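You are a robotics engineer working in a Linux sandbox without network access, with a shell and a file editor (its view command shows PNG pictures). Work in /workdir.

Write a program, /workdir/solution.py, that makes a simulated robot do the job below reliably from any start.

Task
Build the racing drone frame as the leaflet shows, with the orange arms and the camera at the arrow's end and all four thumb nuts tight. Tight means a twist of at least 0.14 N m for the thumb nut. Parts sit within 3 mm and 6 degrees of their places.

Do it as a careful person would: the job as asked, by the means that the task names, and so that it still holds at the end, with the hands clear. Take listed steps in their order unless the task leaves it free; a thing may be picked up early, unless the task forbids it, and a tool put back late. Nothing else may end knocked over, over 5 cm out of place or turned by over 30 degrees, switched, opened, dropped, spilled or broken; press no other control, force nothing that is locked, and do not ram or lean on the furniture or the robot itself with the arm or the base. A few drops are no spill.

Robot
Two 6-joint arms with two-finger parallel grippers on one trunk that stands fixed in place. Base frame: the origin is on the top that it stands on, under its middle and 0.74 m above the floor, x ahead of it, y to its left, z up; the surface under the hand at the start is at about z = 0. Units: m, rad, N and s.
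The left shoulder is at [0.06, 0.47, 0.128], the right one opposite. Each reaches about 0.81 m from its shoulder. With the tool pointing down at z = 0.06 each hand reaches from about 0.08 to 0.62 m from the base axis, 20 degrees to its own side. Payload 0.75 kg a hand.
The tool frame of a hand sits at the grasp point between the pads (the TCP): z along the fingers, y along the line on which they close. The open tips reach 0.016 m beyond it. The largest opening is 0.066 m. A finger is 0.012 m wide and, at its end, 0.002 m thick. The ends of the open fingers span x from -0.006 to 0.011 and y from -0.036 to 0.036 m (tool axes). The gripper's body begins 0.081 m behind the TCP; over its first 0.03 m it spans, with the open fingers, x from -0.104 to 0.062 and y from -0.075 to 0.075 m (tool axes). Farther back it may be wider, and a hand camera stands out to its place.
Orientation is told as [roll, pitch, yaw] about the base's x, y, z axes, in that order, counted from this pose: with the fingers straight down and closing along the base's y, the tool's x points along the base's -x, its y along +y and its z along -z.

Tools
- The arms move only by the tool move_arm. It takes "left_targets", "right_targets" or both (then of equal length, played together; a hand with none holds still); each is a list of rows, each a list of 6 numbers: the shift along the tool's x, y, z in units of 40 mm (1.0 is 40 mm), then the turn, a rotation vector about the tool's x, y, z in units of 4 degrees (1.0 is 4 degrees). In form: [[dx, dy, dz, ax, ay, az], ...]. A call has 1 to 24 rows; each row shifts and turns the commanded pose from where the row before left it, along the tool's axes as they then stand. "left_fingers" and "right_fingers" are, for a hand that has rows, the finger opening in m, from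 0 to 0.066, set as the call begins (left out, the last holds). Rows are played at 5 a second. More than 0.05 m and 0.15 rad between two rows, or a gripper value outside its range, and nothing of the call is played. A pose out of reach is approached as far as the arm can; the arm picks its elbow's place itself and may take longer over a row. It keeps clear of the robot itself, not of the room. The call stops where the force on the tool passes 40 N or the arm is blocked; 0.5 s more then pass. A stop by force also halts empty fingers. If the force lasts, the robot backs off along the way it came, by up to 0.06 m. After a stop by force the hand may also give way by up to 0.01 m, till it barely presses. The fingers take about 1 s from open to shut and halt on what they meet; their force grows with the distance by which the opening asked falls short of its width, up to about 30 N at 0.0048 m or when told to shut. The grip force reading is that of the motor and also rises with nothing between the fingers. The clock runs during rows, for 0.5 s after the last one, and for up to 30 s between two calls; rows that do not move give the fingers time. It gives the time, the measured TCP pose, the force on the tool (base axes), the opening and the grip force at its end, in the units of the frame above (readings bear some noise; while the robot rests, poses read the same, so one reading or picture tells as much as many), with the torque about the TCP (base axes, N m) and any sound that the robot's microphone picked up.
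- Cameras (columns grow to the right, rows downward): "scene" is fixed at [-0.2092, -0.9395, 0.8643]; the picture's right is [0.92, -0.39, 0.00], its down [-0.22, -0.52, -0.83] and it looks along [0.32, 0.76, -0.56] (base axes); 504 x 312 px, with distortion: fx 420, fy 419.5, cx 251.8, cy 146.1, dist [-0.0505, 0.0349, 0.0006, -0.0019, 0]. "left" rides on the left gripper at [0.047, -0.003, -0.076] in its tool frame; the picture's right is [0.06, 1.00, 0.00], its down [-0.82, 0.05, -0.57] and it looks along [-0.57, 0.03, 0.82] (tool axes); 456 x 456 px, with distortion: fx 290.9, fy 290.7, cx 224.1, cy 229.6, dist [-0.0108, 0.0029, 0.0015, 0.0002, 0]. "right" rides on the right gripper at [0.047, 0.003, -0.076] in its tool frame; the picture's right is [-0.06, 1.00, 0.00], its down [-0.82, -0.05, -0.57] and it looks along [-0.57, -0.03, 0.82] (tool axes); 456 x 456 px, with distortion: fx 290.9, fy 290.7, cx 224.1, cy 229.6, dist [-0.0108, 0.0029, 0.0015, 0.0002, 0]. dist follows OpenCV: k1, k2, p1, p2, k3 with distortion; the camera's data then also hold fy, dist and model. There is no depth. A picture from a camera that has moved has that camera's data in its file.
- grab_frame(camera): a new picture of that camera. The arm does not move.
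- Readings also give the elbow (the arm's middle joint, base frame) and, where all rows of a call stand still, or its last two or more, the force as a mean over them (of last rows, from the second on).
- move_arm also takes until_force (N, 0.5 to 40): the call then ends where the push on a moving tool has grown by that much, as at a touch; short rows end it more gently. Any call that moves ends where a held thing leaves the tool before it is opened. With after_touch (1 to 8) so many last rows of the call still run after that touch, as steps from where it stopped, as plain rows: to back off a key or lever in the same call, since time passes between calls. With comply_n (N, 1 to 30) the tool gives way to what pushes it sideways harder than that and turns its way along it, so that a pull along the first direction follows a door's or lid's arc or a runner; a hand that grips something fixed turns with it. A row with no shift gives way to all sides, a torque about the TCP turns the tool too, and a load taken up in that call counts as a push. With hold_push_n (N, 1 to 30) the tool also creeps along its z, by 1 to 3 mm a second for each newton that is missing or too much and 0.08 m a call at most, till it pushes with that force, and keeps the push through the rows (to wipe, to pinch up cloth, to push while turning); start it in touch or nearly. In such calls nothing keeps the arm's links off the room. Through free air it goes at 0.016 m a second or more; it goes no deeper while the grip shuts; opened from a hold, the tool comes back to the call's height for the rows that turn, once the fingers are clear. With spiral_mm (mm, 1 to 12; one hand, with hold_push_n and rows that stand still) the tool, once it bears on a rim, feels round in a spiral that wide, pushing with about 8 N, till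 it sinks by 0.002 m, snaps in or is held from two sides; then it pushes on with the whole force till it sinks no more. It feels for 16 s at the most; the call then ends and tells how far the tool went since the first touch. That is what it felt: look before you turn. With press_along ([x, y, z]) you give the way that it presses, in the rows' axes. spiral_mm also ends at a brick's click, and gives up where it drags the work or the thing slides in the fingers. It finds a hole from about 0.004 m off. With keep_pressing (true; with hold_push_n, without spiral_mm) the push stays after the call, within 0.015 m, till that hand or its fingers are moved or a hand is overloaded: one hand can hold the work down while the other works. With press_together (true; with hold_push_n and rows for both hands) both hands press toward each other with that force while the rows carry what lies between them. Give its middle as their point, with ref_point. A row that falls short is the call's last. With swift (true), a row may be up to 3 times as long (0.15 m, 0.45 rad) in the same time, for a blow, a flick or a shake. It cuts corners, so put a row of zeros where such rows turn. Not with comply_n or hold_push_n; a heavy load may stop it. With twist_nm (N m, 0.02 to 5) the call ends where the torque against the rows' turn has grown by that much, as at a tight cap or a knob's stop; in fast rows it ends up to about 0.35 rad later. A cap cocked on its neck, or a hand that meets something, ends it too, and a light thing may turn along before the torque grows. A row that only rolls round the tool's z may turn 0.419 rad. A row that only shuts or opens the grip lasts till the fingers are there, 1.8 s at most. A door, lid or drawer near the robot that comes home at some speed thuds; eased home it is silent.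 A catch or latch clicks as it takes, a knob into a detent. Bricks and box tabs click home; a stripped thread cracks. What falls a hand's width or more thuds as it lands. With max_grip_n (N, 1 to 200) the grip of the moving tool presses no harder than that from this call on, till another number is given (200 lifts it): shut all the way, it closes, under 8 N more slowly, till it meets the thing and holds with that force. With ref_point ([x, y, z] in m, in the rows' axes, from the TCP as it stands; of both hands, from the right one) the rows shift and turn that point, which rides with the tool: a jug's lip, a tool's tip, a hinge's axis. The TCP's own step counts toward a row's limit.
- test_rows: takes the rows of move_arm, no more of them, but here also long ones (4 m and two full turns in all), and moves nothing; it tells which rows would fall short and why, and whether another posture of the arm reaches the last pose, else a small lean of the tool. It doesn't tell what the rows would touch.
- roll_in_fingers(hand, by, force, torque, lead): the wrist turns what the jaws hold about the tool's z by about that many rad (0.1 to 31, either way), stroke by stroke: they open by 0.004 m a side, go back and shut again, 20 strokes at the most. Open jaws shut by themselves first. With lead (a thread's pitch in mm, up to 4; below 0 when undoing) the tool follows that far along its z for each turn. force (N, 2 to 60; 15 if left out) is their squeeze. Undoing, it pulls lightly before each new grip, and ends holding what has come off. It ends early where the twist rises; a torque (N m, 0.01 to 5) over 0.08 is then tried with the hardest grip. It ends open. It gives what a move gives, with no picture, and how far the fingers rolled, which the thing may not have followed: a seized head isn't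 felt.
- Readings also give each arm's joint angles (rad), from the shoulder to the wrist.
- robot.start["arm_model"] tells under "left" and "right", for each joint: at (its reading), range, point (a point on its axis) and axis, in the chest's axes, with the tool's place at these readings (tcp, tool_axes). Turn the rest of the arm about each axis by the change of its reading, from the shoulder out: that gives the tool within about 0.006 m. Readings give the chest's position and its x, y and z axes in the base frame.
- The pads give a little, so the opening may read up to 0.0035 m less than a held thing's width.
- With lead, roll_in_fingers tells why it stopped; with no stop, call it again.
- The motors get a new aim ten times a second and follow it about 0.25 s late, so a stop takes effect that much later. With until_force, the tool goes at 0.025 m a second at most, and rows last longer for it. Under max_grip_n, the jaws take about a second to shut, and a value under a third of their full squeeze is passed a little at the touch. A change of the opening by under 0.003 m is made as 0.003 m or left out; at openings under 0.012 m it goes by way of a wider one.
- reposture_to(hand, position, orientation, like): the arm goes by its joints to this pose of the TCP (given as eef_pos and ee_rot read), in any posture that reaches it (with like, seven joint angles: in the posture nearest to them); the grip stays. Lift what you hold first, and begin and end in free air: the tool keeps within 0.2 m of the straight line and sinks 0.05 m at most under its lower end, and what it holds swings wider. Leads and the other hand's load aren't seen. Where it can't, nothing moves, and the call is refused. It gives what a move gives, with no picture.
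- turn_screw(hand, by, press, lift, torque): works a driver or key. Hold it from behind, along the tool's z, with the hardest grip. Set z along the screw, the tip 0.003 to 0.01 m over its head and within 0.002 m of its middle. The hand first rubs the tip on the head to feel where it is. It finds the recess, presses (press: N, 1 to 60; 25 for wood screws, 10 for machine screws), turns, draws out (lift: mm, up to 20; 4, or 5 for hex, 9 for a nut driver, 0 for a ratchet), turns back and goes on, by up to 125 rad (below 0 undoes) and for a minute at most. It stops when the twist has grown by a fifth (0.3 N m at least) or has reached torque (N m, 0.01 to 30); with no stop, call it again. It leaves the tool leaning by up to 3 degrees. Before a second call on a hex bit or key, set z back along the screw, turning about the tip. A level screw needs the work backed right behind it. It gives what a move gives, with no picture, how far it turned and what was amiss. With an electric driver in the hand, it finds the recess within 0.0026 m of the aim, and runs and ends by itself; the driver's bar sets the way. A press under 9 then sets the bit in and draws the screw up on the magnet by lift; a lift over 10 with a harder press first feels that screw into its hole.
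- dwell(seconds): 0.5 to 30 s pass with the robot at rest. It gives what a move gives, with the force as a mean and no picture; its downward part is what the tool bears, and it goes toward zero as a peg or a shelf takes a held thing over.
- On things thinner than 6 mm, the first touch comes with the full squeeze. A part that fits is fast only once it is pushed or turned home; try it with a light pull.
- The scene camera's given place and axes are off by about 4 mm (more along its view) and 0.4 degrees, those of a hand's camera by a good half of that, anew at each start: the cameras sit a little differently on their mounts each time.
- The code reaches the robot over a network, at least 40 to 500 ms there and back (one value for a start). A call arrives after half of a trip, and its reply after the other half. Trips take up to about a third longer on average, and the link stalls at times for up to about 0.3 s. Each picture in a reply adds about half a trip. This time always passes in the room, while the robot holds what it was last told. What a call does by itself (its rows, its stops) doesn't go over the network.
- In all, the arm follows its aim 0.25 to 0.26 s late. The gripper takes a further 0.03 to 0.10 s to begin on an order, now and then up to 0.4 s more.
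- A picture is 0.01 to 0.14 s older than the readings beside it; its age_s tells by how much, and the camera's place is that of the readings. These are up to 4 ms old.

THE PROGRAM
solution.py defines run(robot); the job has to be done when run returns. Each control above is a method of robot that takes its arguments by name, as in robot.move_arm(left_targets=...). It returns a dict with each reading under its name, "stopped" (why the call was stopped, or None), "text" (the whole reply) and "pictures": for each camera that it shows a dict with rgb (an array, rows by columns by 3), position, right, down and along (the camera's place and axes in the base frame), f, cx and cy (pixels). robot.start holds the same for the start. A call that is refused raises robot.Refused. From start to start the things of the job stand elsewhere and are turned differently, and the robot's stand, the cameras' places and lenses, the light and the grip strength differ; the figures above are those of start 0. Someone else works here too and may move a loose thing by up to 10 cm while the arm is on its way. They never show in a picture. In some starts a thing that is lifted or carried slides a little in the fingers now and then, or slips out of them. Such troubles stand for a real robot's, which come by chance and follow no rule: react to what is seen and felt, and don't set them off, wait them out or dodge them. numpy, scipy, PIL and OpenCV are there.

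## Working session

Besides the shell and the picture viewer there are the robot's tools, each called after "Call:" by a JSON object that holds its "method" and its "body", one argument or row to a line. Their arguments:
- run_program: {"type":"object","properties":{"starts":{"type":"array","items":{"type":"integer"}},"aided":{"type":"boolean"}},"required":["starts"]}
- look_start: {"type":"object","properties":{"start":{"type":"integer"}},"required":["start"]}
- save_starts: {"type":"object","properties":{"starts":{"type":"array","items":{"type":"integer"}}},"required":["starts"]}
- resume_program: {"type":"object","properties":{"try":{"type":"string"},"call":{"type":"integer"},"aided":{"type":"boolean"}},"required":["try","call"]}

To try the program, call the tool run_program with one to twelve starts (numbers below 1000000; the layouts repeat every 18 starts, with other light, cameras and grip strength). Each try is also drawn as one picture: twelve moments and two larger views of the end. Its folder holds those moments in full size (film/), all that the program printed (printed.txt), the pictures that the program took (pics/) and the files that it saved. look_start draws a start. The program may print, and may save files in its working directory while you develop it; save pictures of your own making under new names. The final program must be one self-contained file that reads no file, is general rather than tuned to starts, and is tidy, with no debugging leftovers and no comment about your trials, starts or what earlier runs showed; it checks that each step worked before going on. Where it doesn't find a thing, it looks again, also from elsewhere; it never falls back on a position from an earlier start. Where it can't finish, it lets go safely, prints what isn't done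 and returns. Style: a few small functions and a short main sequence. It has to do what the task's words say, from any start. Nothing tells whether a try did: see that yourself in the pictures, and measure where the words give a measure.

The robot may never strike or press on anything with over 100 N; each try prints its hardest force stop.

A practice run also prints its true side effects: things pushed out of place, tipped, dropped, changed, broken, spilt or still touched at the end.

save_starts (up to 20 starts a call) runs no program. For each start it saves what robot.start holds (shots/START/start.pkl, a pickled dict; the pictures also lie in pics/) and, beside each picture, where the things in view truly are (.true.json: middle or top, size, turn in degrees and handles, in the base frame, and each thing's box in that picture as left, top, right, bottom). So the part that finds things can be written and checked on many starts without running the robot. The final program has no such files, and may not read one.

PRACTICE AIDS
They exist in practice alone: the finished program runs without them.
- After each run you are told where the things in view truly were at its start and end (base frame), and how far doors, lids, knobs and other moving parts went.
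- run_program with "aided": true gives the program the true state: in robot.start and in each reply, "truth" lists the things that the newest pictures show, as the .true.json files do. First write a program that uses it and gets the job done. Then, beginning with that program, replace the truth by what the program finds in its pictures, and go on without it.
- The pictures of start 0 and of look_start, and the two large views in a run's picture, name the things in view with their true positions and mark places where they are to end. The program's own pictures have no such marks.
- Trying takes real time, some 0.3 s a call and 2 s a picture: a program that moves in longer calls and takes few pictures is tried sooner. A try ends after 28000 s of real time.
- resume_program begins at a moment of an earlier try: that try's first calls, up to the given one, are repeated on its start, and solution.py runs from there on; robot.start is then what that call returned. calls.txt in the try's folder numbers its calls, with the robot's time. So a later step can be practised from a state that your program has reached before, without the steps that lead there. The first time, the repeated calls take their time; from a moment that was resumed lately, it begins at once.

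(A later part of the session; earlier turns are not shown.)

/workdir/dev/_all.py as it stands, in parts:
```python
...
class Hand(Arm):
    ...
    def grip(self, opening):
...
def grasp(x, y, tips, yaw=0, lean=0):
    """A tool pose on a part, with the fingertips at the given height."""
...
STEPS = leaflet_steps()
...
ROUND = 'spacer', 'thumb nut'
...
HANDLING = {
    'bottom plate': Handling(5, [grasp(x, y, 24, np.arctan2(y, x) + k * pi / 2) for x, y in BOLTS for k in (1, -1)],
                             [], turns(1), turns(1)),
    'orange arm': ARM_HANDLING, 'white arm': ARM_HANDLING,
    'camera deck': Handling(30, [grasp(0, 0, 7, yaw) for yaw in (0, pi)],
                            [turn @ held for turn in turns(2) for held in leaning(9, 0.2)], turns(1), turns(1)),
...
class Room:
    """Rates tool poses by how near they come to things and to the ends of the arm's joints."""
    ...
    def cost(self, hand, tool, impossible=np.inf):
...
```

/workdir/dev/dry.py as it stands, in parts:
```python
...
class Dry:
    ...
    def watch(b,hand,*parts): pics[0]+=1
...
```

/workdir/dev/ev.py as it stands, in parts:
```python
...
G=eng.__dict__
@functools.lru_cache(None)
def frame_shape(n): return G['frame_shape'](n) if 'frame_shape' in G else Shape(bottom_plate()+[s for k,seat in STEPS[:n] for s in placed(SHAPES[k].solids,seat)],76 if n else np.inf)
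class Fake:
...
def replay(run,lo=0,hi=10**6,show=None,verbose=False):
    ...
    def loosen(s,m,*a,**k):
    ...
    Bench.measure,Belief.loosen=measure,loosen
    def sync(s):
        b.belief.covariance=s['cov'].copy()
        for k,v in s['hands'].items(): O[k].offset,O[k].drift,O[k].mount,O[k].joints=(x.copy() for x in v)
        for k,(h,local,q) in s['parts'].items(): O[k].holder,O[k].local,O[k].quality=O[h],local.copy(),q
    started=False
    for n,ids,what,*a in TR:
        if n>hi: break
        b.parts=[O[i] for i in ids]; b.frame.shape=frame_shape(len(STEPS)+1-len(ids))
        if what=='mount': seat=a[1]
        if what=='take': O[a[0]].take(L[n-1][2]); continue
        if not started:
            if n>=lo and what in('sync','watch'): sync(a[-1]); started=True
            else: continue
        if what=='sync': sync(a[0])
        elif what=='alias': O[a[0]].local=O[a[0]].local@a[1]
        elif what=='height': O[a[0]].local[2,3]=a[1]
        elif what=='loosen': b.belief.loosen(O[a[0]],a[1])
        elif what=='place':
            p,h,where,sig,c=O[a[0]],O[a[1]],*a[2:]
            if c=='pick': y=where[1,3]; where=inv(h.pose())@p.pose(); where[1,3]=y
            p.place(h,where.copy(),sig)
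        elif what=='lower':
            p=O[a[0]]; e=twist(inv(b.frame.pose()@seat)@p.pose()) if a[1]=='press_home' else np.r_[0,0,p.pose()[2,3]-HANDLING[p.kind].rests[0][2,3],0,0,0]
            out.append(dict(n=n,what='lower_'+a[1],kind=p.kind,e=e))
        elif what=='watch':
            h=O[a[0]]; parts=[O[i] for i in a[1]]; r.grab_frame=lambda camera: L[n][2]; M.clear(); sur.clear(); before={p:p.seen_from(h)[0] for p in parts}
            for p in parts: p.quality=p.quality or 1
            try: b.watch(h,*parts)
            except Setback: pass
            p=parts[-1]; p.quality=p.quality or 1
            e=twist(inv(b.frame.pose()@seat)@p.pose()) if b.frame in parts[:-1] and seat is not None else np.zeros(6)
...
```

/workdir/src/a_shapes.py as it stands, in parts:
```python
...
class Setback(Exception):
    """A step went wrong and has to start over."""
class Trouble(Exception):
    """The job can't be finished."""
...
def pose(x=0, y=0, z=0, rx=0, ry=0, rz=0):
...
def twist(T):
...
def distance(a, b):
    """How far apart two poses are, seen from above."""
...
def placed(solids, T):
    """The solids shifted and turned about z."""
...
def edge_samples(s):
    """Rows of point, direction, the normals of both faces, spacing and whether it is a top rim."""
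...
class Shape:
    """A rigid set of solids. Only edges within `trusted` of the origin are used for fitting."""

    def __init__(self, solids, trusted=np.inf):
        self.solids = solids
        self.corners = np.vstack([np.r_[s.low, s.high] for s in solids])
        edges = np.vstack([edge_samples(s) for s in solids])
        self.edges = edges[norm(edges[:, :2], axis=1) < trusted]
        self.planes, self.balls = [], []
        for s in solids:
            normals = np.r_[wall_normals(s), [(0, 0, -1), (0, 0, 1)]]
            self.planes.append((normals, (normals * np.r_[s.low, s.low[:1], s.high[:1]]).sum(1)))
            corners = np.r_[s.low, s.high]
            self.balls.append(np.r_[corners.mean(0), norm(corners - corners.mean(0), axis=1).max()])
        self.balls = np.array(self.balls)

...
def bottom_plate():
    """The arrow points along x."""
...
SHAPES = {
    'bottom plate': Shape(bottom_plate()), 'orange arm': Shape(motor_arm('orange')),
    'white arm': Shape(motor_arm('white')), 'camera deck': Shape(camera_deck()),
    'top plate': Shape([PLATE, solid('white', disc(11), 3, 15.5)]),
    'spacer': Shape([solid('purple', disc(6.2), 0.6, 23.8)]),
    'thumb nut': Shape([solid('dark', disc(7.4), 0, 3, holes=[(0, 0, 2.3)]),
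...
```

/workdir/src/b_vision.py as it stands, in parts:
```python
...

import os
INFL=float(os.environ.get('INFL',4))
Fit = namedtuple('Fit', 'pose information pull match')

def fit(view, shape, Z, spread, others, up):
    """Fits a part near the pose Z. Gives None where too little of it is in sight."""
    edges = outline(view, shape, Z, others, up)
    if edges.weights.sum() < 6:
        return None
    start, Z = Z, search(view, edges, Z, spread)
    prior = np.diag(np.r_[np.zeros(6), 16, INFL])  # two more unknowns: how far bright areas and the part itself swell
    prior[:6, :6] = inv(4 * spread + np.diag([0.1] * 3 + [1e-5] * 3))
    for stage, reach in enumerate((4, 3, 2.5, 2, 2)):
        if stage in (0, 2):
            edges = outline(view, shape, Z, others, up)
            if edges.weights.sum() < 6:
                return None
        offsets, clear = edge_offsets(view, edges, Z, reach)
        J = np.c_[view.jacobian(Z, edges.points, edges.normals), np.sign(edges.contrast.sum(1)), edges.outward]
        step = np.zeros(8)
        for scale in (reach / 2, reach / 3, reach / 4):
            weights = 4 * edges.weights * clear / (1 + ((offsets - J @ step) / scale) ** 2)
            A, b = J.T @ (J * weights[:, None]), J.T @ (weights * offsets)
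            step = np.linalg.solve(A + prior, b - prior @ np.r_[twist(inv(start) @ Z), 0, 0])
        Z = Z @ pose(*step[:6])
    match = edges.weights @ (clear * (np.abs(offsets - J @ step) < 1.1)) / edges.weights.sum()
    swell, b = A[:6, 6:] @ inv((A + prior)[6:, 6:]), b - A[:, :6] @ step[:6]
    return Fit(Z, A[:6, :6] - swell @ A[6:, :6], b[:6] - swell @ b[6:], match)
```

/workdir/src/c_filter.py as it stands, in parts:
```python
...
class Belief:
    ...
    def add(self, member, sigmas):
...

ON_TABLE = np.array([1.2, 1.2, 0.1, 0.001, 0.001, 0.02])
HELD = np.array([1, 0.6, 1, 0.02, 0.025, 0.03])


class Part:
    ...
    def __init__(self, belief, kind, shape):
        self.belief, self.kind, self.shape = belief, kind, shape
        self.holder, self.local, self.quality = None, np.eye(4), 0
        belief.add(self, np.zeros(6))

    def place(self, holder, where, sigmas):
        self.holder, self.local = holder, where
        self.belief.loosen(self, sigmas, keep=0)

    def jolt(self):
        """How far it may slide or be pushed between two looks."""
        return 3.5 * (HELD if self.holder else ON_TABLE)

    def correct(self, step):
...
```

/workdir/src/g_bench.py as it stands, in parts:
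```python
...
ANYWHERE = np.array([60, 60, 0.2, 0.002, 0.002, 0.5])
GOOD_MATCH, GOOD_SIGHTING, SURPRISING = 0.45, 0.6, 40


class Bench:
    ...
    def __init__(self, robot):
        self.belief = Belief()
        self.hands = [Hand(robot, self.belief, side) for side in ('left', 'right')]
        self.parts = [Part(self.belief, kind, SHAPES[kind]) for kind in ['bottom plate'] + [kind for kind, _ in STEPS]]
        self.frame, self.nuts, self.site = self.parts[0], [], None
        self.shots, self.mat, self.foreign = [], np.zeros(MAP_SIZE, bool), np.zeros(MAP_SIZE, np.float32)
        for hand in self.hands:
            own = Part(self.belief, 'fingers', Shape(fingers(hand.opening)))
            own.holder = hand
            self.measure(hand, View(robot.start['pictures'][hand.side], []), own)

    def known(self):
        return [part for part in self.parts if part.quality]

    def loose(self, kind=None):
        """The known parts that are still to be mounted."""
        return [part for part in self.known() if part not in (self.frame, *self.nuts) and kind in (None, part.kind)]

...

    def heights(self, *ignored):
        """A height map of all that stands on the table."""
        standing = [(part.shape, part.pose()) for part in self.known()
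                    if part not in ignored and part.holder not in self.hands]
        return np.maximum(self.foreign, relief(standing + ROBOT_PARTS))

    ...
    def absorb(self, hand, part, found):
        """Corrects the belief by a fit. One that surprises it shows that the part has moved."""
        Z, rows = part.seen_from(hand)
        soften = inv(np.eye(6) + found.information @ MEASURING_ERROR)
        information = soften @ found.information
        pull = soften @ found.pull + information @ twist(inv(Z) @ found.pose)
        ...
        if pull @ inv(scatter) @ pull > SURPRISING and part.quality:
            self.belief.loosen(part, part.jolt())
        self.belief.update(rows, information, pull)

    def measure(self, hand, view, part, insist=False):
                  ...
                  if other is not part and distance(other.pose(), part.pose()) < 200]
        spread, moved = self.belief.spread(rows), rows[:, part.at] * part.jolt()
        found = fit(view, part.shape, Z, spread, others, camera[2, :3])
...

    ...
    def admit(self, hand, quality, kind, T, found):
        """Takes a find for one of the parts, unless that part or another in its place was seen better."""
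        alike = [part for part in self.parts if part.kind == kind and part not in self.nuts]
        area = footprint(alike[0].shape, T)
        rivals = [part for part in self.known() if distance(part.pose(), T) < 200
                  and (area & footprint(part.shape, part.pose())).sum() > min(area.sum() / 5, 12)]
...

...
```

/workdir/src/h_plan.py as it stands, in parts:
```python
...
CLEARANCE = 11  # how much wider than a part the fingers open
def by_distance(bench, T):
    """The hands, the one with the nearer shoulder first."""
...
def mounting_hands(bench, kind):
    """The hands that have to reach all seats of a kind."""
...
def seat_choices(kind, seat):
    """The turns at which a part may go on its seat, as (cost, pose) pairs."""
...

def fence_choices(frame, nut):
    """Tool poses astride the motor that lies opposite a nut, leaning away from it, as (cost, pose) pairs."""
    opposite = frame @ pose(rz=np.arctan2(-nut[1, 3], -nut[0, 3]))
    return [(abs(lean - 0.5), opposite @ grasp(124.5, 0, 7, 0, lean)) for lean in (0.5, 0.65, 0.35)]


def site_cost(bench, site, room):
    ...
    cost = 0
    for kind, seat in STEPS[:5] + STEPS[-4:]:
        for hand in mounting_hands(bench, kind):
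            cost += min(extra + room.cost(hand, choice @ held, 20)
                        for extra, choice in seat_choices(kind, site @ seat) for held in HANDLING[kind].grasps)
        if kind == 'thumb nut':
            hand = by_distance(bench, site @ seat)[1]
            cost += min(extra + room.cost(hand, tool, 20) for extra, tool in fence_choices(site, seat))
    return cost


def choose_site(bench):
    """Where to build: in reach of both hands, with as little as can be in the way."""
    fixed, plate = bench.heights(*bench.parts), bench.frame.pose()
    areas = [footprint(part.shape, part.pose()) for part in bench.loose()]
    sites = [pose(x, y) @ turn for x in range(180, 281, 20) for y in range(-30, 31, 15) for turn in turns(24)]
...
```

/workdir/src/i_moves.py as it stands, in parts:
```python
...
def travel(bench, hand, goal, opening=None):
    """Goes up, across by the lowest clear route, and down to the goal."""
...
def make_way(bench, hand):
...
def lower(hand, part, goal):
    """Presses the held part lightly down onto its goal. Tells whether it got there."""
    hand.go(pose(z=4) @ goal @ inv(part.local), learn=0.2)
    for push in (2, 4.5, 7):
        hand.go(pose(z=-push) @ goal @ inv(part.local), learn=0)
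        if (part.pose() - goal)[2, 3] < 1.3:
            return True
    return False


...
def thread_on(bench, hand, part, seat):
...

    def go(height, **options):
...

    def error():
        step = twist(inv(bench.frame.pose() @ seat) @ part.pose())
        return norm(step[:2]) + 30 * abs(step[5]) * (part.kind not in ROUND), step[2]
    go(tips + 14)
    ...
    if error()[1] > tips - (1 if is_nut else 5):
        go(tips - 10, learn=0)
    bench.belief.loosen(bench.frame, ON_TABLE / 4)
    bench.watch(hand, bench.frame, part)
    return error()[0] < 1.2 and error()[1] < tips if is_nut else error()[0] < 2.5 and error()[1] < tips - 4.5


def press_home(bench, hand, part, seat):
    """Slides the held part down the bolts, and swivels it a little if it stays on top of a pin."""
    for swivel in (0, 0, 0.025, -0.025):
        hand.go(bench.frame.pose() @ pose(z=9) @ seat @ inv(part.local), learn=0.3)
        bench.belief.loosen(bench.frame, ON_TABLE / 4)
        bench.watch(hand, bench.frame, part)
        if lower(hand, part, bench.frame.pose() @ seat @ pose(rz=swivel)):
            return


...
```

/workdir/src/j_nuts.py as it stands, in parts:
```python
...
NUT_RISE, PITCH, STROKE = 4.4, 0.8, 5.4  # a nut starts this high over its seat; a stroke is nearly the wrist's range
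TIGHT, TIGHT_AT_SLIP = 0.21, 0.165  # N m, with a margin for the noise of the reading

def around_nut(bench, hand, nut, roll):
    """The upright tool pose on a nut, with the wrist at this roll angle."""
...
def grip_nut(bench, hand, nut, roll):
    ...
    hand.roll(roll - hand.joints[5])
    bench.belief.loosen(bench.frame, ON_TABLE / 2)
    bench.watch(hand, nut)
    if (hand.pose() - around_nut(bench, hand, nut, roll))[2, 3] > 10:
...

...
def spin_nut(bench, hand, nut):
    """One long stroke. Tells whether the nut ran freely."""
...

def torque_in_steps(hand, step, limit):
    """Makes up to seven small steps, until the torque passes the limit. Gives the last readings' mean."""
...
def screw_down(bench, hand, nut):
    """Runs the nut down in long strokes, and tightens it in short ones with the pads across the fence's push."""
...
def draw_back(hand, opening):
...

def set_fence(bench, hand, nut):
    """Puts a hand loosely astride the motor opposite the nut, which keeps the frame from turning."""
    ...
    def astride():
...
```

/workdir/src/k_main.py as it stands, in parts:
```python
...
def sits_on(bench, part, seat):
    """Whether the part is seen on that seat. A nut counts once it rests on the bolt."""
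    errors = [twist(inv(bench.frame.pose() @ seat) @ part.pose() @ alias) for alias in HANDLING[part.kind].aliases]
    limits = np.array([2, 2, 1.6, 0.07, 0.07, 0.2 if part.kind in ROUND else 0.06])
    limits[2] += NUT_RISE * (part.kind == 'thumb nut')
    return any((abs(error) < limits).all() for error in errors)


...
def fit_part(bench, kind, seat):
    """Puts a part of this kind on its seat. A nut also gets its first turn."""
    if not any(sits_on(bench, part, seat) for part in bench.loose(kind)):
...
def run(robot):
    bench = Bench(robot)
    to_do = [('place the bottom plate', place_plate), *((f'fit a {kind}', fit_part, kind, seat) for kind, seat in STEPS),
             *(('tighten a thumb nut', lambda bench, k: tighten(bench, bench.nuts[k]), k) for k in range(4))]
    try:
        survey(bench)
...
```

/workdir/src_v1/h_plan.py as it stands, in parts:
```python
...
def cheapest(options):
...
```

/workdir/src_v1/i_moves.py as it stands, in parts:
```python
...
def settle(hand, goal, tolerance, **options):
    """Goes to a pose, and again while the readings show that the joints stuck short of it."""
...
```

```bash
cd /workdir/src; export OMP_NUM_THREADS=1 OPENBLAS_NUM_THREADS=1; python - <<'EOF'
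def sub(p,*pairs):
    s=open(p).read()
    for a,b in zip(pairs[::2],pairs[1::2]):
        assert s.count(a)==1,(p,a,s.count(a)); s=s.replace(a,b)
    open(p,'w').write(s)
sub('a_shapes.py','''    """A rigid set of solids. Only edges within `trusted` of the origin are used for fitting."""

    def __init__(self, solids, trusted=np.inf):''','''    """A rigid set of solids."""

    def __init__(self, solids):''','''        edges = np.vstack([edge_samples(s) for s in solids])
        self.edges = edges[norm(edges[:, :2], axis=1) < trusted]
''','''        self.edges = np.vstack([edge_samples(s) for s in solids])
''')
sub('b_vision.py',"import os\nINFL=float(os.environ.get('INFL',4))\n","","16, INFL]","16, 6]")
sub('c_filter.py','''ON_TABLE = np.array([1.2, 1.2, 0.1, 0.001, 0.001, 0.02])
HELD = np.array([1, 0.6, 1, 0.02, 0.025, 0.03])
''','''# How much a touch may shift and turn a part
ON_TABLE = np.array([1.2, 1.2, 0.1, 0.001, 0.001, 0.02])
HELD = np.array([1, 0.6, 1, 0.02, 0.025, 0.03])
ON_BOLT = np.array([0.05, 0.05, 0.05, 0.001, 0.001, 0.03])
''','''        self.holder, self.local, self.quality = None, np.eye(4), 0
''','''        self.holder, self.local, self.play, self.quality = None, np.eye(4), ON_TABLE, 0
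''','''    def place(self, holder, where, sigmas):
        self.holder, self.local = holder, where
        self.belief.loosen(self, sigmas, keep=0)

    def jolt(self):
        """How far it may slide or be pushed between two looks."""
        return 3.5 * (HELD if self.holder else ON_TABLE)
''','''    def place(self, holder, where, sigmas):
        self.holder, self.local, self.play = holder, where, HELD if holder else ON_TABLE
        self.belief.loosen(self, sigmas, keep=0)
''')
sub('g_bench.py',"GOOD_MATCH, GOOD_SIGHTING, SURPRISING = 0.45, 0.6, 40","GOOD_MATCH, GOOD_SIGHTING, SURPRISING = 0.45, 0.6, 40\nJOLT = 3.5  # by how many times its play a part may slide or be pushed between two looks",
'''        self.frame, self.nuts, self.site = self.parts[0], [], None
''','''        self.frame, self.site = self.parts[0], None
        self.fitted = []  # the mounted arms and nuts; the other parts have no play and become one with the frame
''','''        return [part for part in self.parts if part.quality]
''','''        return [part for part in self.parts if part.quality and (self.frame.quality or part.holder is not self.frame)]
''',"part not in (self.frame, *self.nuts)","part not in (self.frame, *self.fitted)",
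'''    def heights(self''','''    def nudge(self, share):
        """Allows for a touch of the frame."""
        for part in self.frame, *self.fitted:
            self.belief.loosen(part, share * part.play)

    def offset(self, part, seat):
        """The twist from a seat on the frame to a part."""
        return twist(inv(self.frame.pose() @ seat) @ part.pose())

    def heights(self''',"self.belief.loosen(part, part.jolt())","self.belief.loosen(part, JOLT * part.play)","rows[:, part.at] * part.jolt()","rows[:, part.at] * JOLT * part.play",
"part not in self.nuts]","part not in self.fitted]",
"rivals = [part for part in self.known() if distance(part.pose(), T) < 200","rivals = [part for part in self.known() if part not in self.fitted and distance(part.pose(), T) < 200")
sub('h_plan.py','''def fence_choices(frame, nut):
    """Tool poses astride the motor that lies opposite a nut, leaning away from it, as (cost, pose) pairs."""
    opposite = frame @ pose(rz=np.arctan2(-nut[1, 3], -nut[0, 3]))
    return [(abs(lean - 0.5), opposite @ grasp(124.5, 0, 7, 0, lean)) for lean in (0.5, 0.65, 0.35)]
''','''def astride(arm, yaw, *leans):
    """Tool poses astride the motor of an arm at this pose, as (cost, pose) pairs. The first lean is best."""
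    return [(abs(lean - leans[0]), arm @ grasp(79.2, 0, 3, yaw, lean)) for lean in leans]


def fence_choices(arm):
    """Poses astride a motor that lean out of the other hand's way."""
    return astride(arm, 0, 0.5, 0.65, 0.35)
''','''    for kind, seat in STEPS[:5] + STEPS[-4:]:
        for hand in mounting_hands(bench, kind):
            cost += min(extra + room.cost(hand, choice @ held, 20)
                        for extra, choice in seat_choices(kind, site @ seat) for held in HANDLING[kind].grasps)
        if kind == 'thumb nut':
            hand = by_distance(bench, site @ seat)[1]
            cost += min(extra + room.cost(hand, tool, 20) for extra, tool in fence_choices(site, seat))
    return cost''','''    for kind, seat in STEPS[:5] + STEPS[-4:]:
        for hand in mounting_hands(bench, kind):
            cost += min(extra + room.cost(hand, choice @ held, 20)
                        for extra, choice in seat_choices(kind, site @ seat) for held in HANDLING[kind].grasps)
    for _, seat in STEPS[:4]:
        hand = by_distance(bench, site @ pose(rz=pi) @ seat)[1]
        cost += min(extra + room.cost(hand, tool, 20) for extra, tool in fence_choices(site @ seat))
    return cost''')
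sub('i_moves.py','''    """Presses the held part lightly down onto its goal. Tells whether it got there."""
    hand.go(pose(z=4) @ goal @ inv(part.local), learn=0.2)
    for push in (2, 4.5, 7):
        hand.go(pose(z=-push) @ goal @ inv(part.local), learn=0)
        if (part.pose() - goal)[2, 3] < 1.3:
            return True
    return False
''','''    """Presses the held part lightly down onto its goal."""
    hand.go(pose(z=4) @ goal @ inv(part.local), learn=0.2)
    for push in (2, 4.5, 7):
        if push == 2 or (part.pose() - goal)[2, 3] > 1.3:
            hand.go(pose(z=-push) @ goal @ inv(part.local), learn=0)
''','''        step = twist(inv(bench.frame.pose() @ seat) @ part.pose())
''','''        step = bench.offset(part, seat)
''','''        go(tips - 10, learn=0)
    bench.belief.loosen(bench.frame, ON_TABLE / 4)
''','''        go(tips - 10, learn=0)
    bench.nudge(0.25)
''','''    """Slides the held part down the bolts, and swivels it a little if it stays on top of a pin."""
    for swivel in (0, 0, 0.025, -0.025):
        hand.go(bench.frame.pose() @ pose(z=9) @ seat @ inv(part.local), learn=0.3)
        bench.belief.loosen(bench.frame, ON_TABLE / 4)
        bench.watch(hand, bench.frame, part)
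        if lower(hand, part, bench.frame.pose() @ seat @ pose(rz=swivel)):
            return
''','''    """Slides the held part down where the bolts guide it, and swivels it a little if it stays on top of a pin."""
    guided = seat @ pose(*np.clip(bench.offset(part, seat)[:2], -0.5, 0.5))
    for swivel in (0, 0, 0.025, -0.025):
        hand.go(bench.frame.pose() @ pose(z=9) @ guided @ inv(part.local), learn=0.3)
        bench.nudge(0.25)
        bench.watch(hand, bench.frame, part)
        lower(hand, part, bench.frame.pose() @ guided @ pose(rz=swivel))
        bench.nudge(0.25)
        bench.watch(hand, bench.frame, part)
        if bench.offset(part, seat)[2] < 2.2:
            return
    raise Setback(f'the {part.kind} does not go down to its seat')
''')
sub('j_nuts.py',"    bench.belief.loosen(bench.frame, ON_TABLE / 2)\n","    bench.nudge(0.5)\n",
'''def torque_in_steps''','''def run_down(bench, nut):
    """Spins a nut most of the way down its bolt."""
    hand = min(bench.hands, key=lambda hand: distance(hand.pose(), nut.pose()))
    travel(bench, hand, pose(z=35) @ around_nut(bench, hand, nut, -STROKE / 2))
    while nut.turned < FREE_RUN and spin_nut(bench, hand, nut):
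        nut.turned += STROKE
    draw_back(hand, HANDLING[nut.kind].width + CLEARANCE)


def torque_in_steps''',"TIGHT, TIGHT_AT_SLIP =","FREE_RUN = 25  # so far a nut turns without nearing its seat\nTIGHT, TIGHT_AT_SLIP =")
s=open('j_nuts.py').read(); s=s[:s.index('def set_fence')]+'''def straddle(bench, hand, arm, choices, opening):
    """Puts a hand astride an arm's motor, and closes it that far. The choices are poses on the frame."""
    room = Room(bench.heights(arm), 50)
    tool = cheapest(choices, lambda tool: room.cost(hand, bench.frame.pose() @ tool, 20))[1]
    make_way(bench, hand)
    travel(bench, hand, bench.frame.pose() @ tool @ pose(z=-60), 50)
    bench.watch(hand, arm)
    hand.go(bench.frame.pose() @ tool @ pose(z=-8))
    if hand.settle(bench.frame.pose() @ tool, 0.8) > 5:
        raise Setback('the fingers do not get around the motor')
    hand.grip(opening)


def straighten(bench, hand, arm, seat):
    """Swings an arm into the middle of its play by closing the fingers on its motor."""
    for _ in range(3):
        straddle(bench, hand, arm, astride(seat, pi, 0, 0.3, -0.3), 0)
        draw_back(hand, 50)
        bench.nudge(1)
        bench.watch(hand, bench.frame, arm)
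        if abs(bench.offset(arm, seat)[5]) < 0.025:
            return


def tighten(bench, corner):
    """Tightens a nut over its straightened arm. The other hand is a fence that keeps the frame from turning."""
    nut, opposite = bench.fitted[4 + corner], (corner + 2) % 4
    hand, other = by_distance(bench, nut.pose())
    straighten(bench, hand, bench.fitted[corner], STEPS[corner][1])
    straddle(bench, other, bench.fitted[opposite], fence_choices(STEPS[opposite][1]), 33)
    travel(bench, hand, pose(z=35) @ around_nut(bench, hand, nut, -STROKE / 2), HANDLING[nut.kind].width + CLEARANCE)
    screw_down(bench, hand, nut)
    draw_back(hand, HANDLING[nut.kind].width + CLEARANCE)
    draw_back(other, 50)
    bench.nudge(1)
    bench.belief.loosen(nut, HELD * (0, 0, 2, 0, 0, 0))
    bench.watch(hand, bench.frame, nut)
    if nut.local[2, 3] > STEPS[-1][1][2, 3] + 3:
        raise Trouble('a thumb nut jams above its seat')
'''; open('j_nuts.py','w').write(s)
sub('c_filter.py',"        belief.add(self, np.zeros(6))\n","        self.turned = 0  # how far a nut has been screwed on\n        belief.add(self, np.zeros(6))\n")
sub('k_main.py','''    errors = [twist(inv(bench.frame.pose() @ seat) @ part.pose() @ alias) for alias in HANDLING[part.kind].aliases]
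    limits = np.array([2, 2, 1.6, 0.07, 0.07, 0.2 if part.kind in ROUND else 0.06])
    limits[2] += NUT_RISE * (part.kind == 'thumb nut')
    return any((abs(error) < limits).all() for error in errors)
''','''    limits = np.array([2.5, 2.5, 4.5, 0.1, 0.1, 0.2 if part.kind in ROUND else 0.08])
    limits[2] += NUT_RISE * (part.kind == 'thumb nut')
    return any((abs(bench.offset(part, seat @ alias)) < limits).all() for alias in HANDLING[part.kind].aliases)
''','''    if kind == 'thumb nut':
        hand = min(bench.hands, key=lambda hand: distance(hand.pose(), part.pose()))
        travel(bench, hand, pose(z=35) @ around_nut(bench, hand, part, -STROKE / 2))
        spin_nut(bench, hand, part)
        draw_back(hand, HANDLING[kind].width + CLEARANCE)
        bench.nuts.append(part)
    else:
        bench.parts.remove(part)
        bench.frame.shape = Shape(bench.frame.shape.solids + placed(part.shape.solids, seat), trusted=76)
''','''    if kind.endswith(('arm', 'nut')):
        part.place(bench.frame, seat @ pose(z=NUT_RISE * (kind == 'thumb nut')), (0.25, 0.25, 0.2, 0.004, 0.004, 0.02))
        part.play = ON_BOLT
        bench.fitted.append(part)
    else:
        bench.parts.remove(part)
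        bench.frame.shape = Shape(bench.frame.shape.solids + placed(part.shape.solids, seat))
''','''"""Puts a part of this kind on its seat. A nut also gets its first turn."""''','''"""Puts a part of this kind on its seat."""''',
'''    to_do = [('place the bottom plate', place_plate), *((f'fit a {kind}', fit_part, kind, seat) for kind, seat in STEPS),
             *(('tighten a thumb nut', lambda bench, k: tighten(bench, bench.nuts[k]), k) for k in range(4))]
''','''    to_do = [('place the bottom plate', place_plate)]
    for kind, seat in STEPS:
        to_do += [(f'fit the {kind}', fit_part, kind, seat)] + [('run it down', run_down)] * (kind == 'thumb nut')
    to_do += [(f'tighten thumb nut {corner + 1}', tighten, corner) for corner in (0, 2, 1, 3)]
''')
sub('j_nuts.py','''def run_down(bench, nut):
    """Spins a nut most of the way down its bolt."""
    hand = min(bench.hands, key=lambda hand: distance(hand.pose(), nut.pose()))
''','''def run_down(bench):
    """Spins the nut that was fitted last most of the way down its bolt."""
    nut = bench.fitted[-1]
    hand = min(bench.hands, key=lambda hand: distance(hand.pose(), nut.pose()))
''')
EOF
cd ../dev; python - <<'EOF'
s=open('ev.py').read()
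s=s.replace("def frame_shape(n): return G['frame_shape'](n) if 'frame_shape' in G else Shape(bottom_plate()+[s for k,seat in STEPS[:n] for s in placed(SHAPES[k].solids,seat)],76 if n else np.inf)",
"def frame_shape(n): return Shape(bottom_plate()+[s for k,seat in STEPS[4:4+n] for s in placed(SHAPES[k].solids,seat)])")
s=s.replace("        b.parts=[O[i] for i in ids]; b.frame.shape=frame_shape(len(STEPS)+1-len(ids))",
"""        for p in b.parts:
            if p.kind.endswith('arm') and p.at.start not in ids and p not in b.fitted: b.fitted.append(p); p.quality=1; p.place(b.frame,STEPS[len(b.fitted)-1][1],(0.25, 0.25, 0.2, 0.004, 0.004, 0.02)); p.play=ON_BOLT
        b.parts=[p for p in b.parts if p.at.start in ids or p in b.fitted]; b.frame.shape=frame_shape(len(STEPS)+1-len(b.parts))""")
s=s.replace("elif what=='loosen': b.belief.loosen(O[a[0]],a[1])","elif what=='loosen': b.nudge(a[1][0]/1.2) if O[a[0]] is b.frame and a[2]!='nudge' else b.belief.loosen(O[a[0]],a[1])")
s=s.replace("O[h],local.copy(),q\n","O[h],local.copy(),q; O[k].play=ON_BOLT if O[k] in b.fitted else HELD if h else ON_TABLE\n")
s=s.replace("            p.place(h,where.copy(),sig)\n","            p.place(h,where.copy(),sig)\n            if c=='fit_part': p.play=ON_BOLT; b.fitted.append(p)\n")
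s=s.replace("            else: continue\n","            else:\n                if what=='place' and a[-1]=='fit_part': b.fitted.append(O[a[0]])\n                continue\n")
open('ev.py','w').write(s)
EOF
python ev.py 019_start109:0:240 019_start112:0:252 019_start113:0:900 019_start117:0:450;  python dry.py 9 0 | cut -c1-200
```

```text
bottom plate n 0 on bolt x    -     y    -     | contact z    -     table  0.3±0.8 | lift x  0.0±0.1 z -0.1±0.5 | after x    -     y    -     z    -     | match 0.88/0.76 frame 0.88/0.76 sur 0
orange arm   n 8 on bolt x -0.1±0.5 y -0.3±0.5 | contact z -0.2±0.4 table -1.0±0.4 | lift x  0.2±0.5 z -1.4±0.7 | after x -0.2±0.4 y -0.2±0.4 z  0.3±0.4 | match 0.82/0.69 frame 0.91/0.81 sur 3
white arm    n 8 on bolt x -0.2±0.7 y -0.0±0.5 | contact z -0.2±1.3 table    -     | lift x  0.3±0.6 z -1.1±1.0 | after x -0.1±0.4 y -0.1±0.4 z -0.4±0.9 | match 0.79/0.57 frame 0.92/0.69 sur 4
camera deck  n 6 on bolt x -0.1±0.3 y -0.3±0.5 | contact z -1.0±0.8 table -0.4±0.2 | lift x -0.0±0.3 z  0.0±0.3 | after x  0.2±0.3 y  0.1±0.4 z -1.8±0.2 | match 0.88/0.74 frame 0.83/0.21 sur 3
top plate    n 0 on bolt x    -     y    -     | contact z    -     table  0.0±1.0 | lift x  0.5±0.0 z -0.1±0.3 | after x    -     y    -     z    -     | match 0.96/0.93 frame 0.00/0.00 sur 0
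spacer       n34 on bolt x -0.9±1.5 y  0.2±0.8 | contact z  0.4±2.2 table -0.6±2.3 | lift x -0.1±0.4 z  0.5±0.4 | after x -0.0±0.3 y -0.2±0.2 z  0.6±0.2 | match 0.91/0.71 frame 0.82/0.38 sur 35
The frame is built and its four thumb nuts are tight.
9 cpu 16 calls 612 rows 2564 pics 195 site [220.   15.    3.1] r:top r l:bot l l l l l l r r r r:spa r l r r r r r
The frame is built and its four thumb nuts are tight.
0 cpu 14 calls 610 rows 2520 pics 195 site [220.   15.   -1.6] l:cam l l:top l l:bot l l l l l l r r r r l r r r r
```

```bash
cd /workdir && ls -la src dev && cat mk.sh && wc -l src/*
```

```text
dev:
total 22048
drwxr-xr-x 2 agent agent    4096 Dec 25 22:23 .
drwxr-xr-x 9 agent agent    4096 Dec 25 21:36 ..
-rw-r--r-- 1 agent agent   69279 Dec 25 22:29 _all.py
-rw-r--r-- 1 agent agent    1837 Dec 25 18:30 base.py
-rw-r--r-- 1 agent agent     977 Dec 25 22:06 c1.py
-rw-r--r-- 1 agent agent    1246 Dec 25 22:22 c2.py
-rw-r--r-- 1 agent agent    1100 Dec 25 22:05 cs.py
-rw-r--r-- 1 agent agent    2237 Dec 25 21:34 d0.txt
-rw-r--r-- 1 agent agent    1988 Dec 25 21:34 d1.txt
-rw-r--r-- 1 agent agent     320 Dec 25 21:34 dd.py
-rw-r--r-- 1 agent agent    3587 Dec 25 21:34 dry.py
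-rw-r--r-- 1 agent agent    2017 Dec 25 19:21 eng.py
-rw-r--r-- 1 agent agent    8320 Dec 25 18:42 eng0.py
-rw-r--r-- 1 agent agent  122842 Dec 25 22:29 ev.pkl
-rw-r--r-- 1 agent agent    5192 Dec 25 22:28 ev.py
-rw-r--r-- 1 agent agent     857 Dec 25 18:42 g1.py
-rw-r--r-- 1 agent agent    1321 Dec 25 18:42 g2.py
-rw-r--r-- 1 agent agent     993 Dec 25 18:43 g3.py
-rw-r--r-- 1 agent agent    4260 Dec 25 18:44 g4.py
-rw-r--r-- 1 agent agent    2293 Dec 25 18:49 g5.py
-rw-r--r-- 1 agent agent    1877 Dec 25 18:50 g6.py
-rw-r--r-- 1 agent agent    2530 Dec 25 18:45 g_deck.pkl
-rw-r--r-- 1 agent agent    3109 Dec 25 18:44 g_orange.pkl
-rw-r--r-- 1 agent agent    2426 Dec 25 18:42 g_plate.pkl
-rw-r--r-- 1 agent agent    1609 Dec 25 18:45 g_top.pkl
-rw-r--r-- 1 agent agent  130176 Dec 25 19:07 jd.npy
-rw-r--r-- 1 agent agent    1420 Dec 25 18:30 kin.py
-rw-r--r-- 1 agent agent   16109 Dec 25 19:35 lay.py
-rw-r--r-- 1 agent agent     755 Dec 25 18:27 layouts.py
-rw-r--r-- 1 agent agent     940 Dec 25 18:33 lg.py
-rw-r--r-- 1 agent agent  819983 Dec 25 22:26 m.png
-rw-r--r-- 1 agent agent 1520066 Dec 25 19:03 m2.png
-rw-r--r-- 1 agent agent  126874 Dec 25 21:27 m_0.png
-rw-r--r-- 1 agent agent   38554 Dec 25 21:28 m_4.png
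-rw-r--r-- 1 agent agent  120036 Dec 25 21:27 m_5.png
-rw-r--r-- 1 agent agent 1654870 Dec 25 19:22 m_bot.png
-rw-r--r-- 1 agent agent  787368 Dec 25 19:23 m_cam.png
-rw-r--r-- 1 agent agent 1665284 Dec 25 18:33 m_deck.png
-rw-r--r-- 1 agent agent  688896 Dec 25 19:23 m_ora.png
-rw-r--r-- 1 agent agent 2050317 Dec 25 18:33 m_orange.png
-rw-r--r-- 1 agent agent 1956816 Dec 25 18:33 m_plate.png
-rw-r--r-- 1 agent agent 1581913 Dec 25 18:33 m_small.png
-rw-r--r-- 1 agent agent  126683 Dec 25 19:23 m_spa.png
-rw-r--r-- 1 agent agent  160243 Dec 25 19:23 m_thu.png
-rw-r--r-- 1 agent agent  710574 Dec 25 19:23 m_top.png
-rw-r--r-- 1 agent agent     537 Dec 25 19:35 mk.py
-rw-r--r-- 1 agent agent     616 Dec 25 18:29 mont.py
-rw-r--r-- 1 agent agent     995 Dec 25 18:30 p1.py
-rw-r--r-- 1 agent agent    1452 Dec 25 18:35 p2.py
-rw-r--r-- 1 agent agent    1395 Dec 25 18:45 p3.py
-rw-r--r-- 1 agent agent    1689 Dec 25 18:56 p4.py
-rw-r--r-- 1 agent agent    1164 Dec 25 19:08 p5.py
-rw-r--r-- 1 agent agent     962 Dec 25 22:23 play.py
-rw-r--r-- 1 agent agent     404 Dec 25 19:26 q1.py
-rw-r--r-- 1 agent agent    1018 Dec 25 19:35 q2.py
-rw-r--r-- 1 agent agent    2452 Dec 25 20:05 q3.py
-rw-r--r-- 1 agent agent    3184 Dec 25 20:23 q4.py
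-rw-r--r-- 1 agent agent     865 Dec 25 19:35 rec.py
-rw-r--r-- 1 agent agent 3464365 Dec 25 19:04 rep.pkl
-rw-r--r-- 1 agent agent     652 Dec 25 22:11 rp.py
-rw-r--r-- 1 agent agent     146 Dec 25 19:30 s1.py
-rw-r--r-- 1 agent agent     637 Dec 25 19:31 s2.py
-rw-r--r-- 1 agent agent     292 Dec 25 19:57 s3.py
-rw-r--r-- 1 agent agent     274 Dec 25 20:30 s4.py
-rw-r--r-- 1 agent agent 1412332 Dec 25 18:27 scenes0.png
-rw-r--r-- 1 agent agent 1476289 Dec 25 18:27 scenes1.png
-rw-r--r-- 1 agent agent 1544235 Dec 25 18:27 scenes2.png
-rw-r--r-- 1 agent agent    1955 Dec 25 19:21 t1.py
-rw-r--r-- 1 agent agent     823 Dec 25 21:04 t10.py
-rw-r--r-- 1 agent agent    1722 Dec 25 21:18 t11.py
-rw-r--r-- 1 agent agent    1476 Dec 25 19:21 t2.py
-rw-r--r-- 1 agent agent    4505 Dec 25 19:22 t3.py
-rw-r--r-- 1 agent agent    1212 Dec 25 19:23 t4.py
-rw-r--r-- 1 agent agent    1617 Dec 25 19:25 t5.py
-rw-r--r-- 1 agent agent     452 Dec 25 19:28 t6.py
-rw-r--r-- 1 agent agent    1187 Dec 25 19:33 t7.py
-rw-r--r-- 1 agent agent    1387 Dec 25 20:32 t8.py
-rw-r--r-- 1 agent agent    1434 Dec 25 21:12 t9.py
-rw-r--r-- 1 agent agent    1953 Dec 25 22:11 tracer.py
-rw-r--r-- 1 agent agent     182 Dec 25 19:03 v1.py
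-rw-r--r-- 1 agent agent     559 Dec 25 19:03 v2.py
-rw-r--r-- 1 agent agent    1514 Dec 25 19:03 v3.py
-rw-r--r-- 1 agent agent    1191 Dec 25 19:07 v4.py
-rw-r--r-- 1 agent agent     758 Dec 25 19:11 v5.py
-rw-r--r-- 1 agent agent     988 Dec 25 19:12 v6.py
-rw-r--r-- 1 agent agent    1038 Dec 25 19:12 v7.py
-rw-r--r-- 1 agent agent     244 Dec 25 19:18 v8.py
-rw-r--r-- 1 agent agent    2985 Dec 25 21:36 wrap.py

src:
total 104
drwxr-xr-x 2 agent agent 4096 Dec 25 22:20 .
drwxr-xr-x 9 agent agent 4096 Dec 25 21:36 ..
-rw-r--r-- 1 agent agent 9183 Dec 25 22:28 a_shapes.py
-rw-r--r-- 1 agent agent 8341 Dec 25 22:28 b_vision.py
-rw-r--r-- 1 agent agent 7189 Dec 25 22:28 c_filter.py
-rw-r--r-- 1 agent agent 4250 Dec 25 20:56 d_hand.py
-rw-r--r-- 1 agent agent 2368 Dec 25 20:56 e_steps.py
-rw-r--r-- 1 agent agent 3480 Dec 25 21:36 f_map.py
-rw-r--r-- 1 agent agent 4250 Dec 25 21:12 f_spot.py
-rw-r--r-- 1 agent agent 7609 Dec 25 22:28 g_bench.py
-rw-r--r-- 1 agent agent 4463 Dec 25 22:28 h_plan.py
-rw-r--r-- 1 agent agent 6028 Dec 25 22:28 i_moves.py
-rw-r--r-- 1 agent agent 5445 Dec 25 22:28 j_nuts.py
-rw-r--r-- 1 agent agent 6673 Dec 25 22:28 k_main.py
#!/bin/sh
cd /workdir; cat src/[a-z]_*.py $1 > solution.py; python -c "import ast;ast.parse(open('solution.py').read())"; wc -l solution.py
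  221 src/a_shapes.py
  156 src/b_vision.py
  159 src/c_filter.py
   94 src/d_hand.py
   45 src/e_steps.py
   77 src/f_map.py
   73 src/f_spot.py
  134 src/g_bench.py
   95 src/h_plan.py
  154 src/i_moves.py
  125 src/j_nuts.py
  154 src/k_main.py
 1487 total
```

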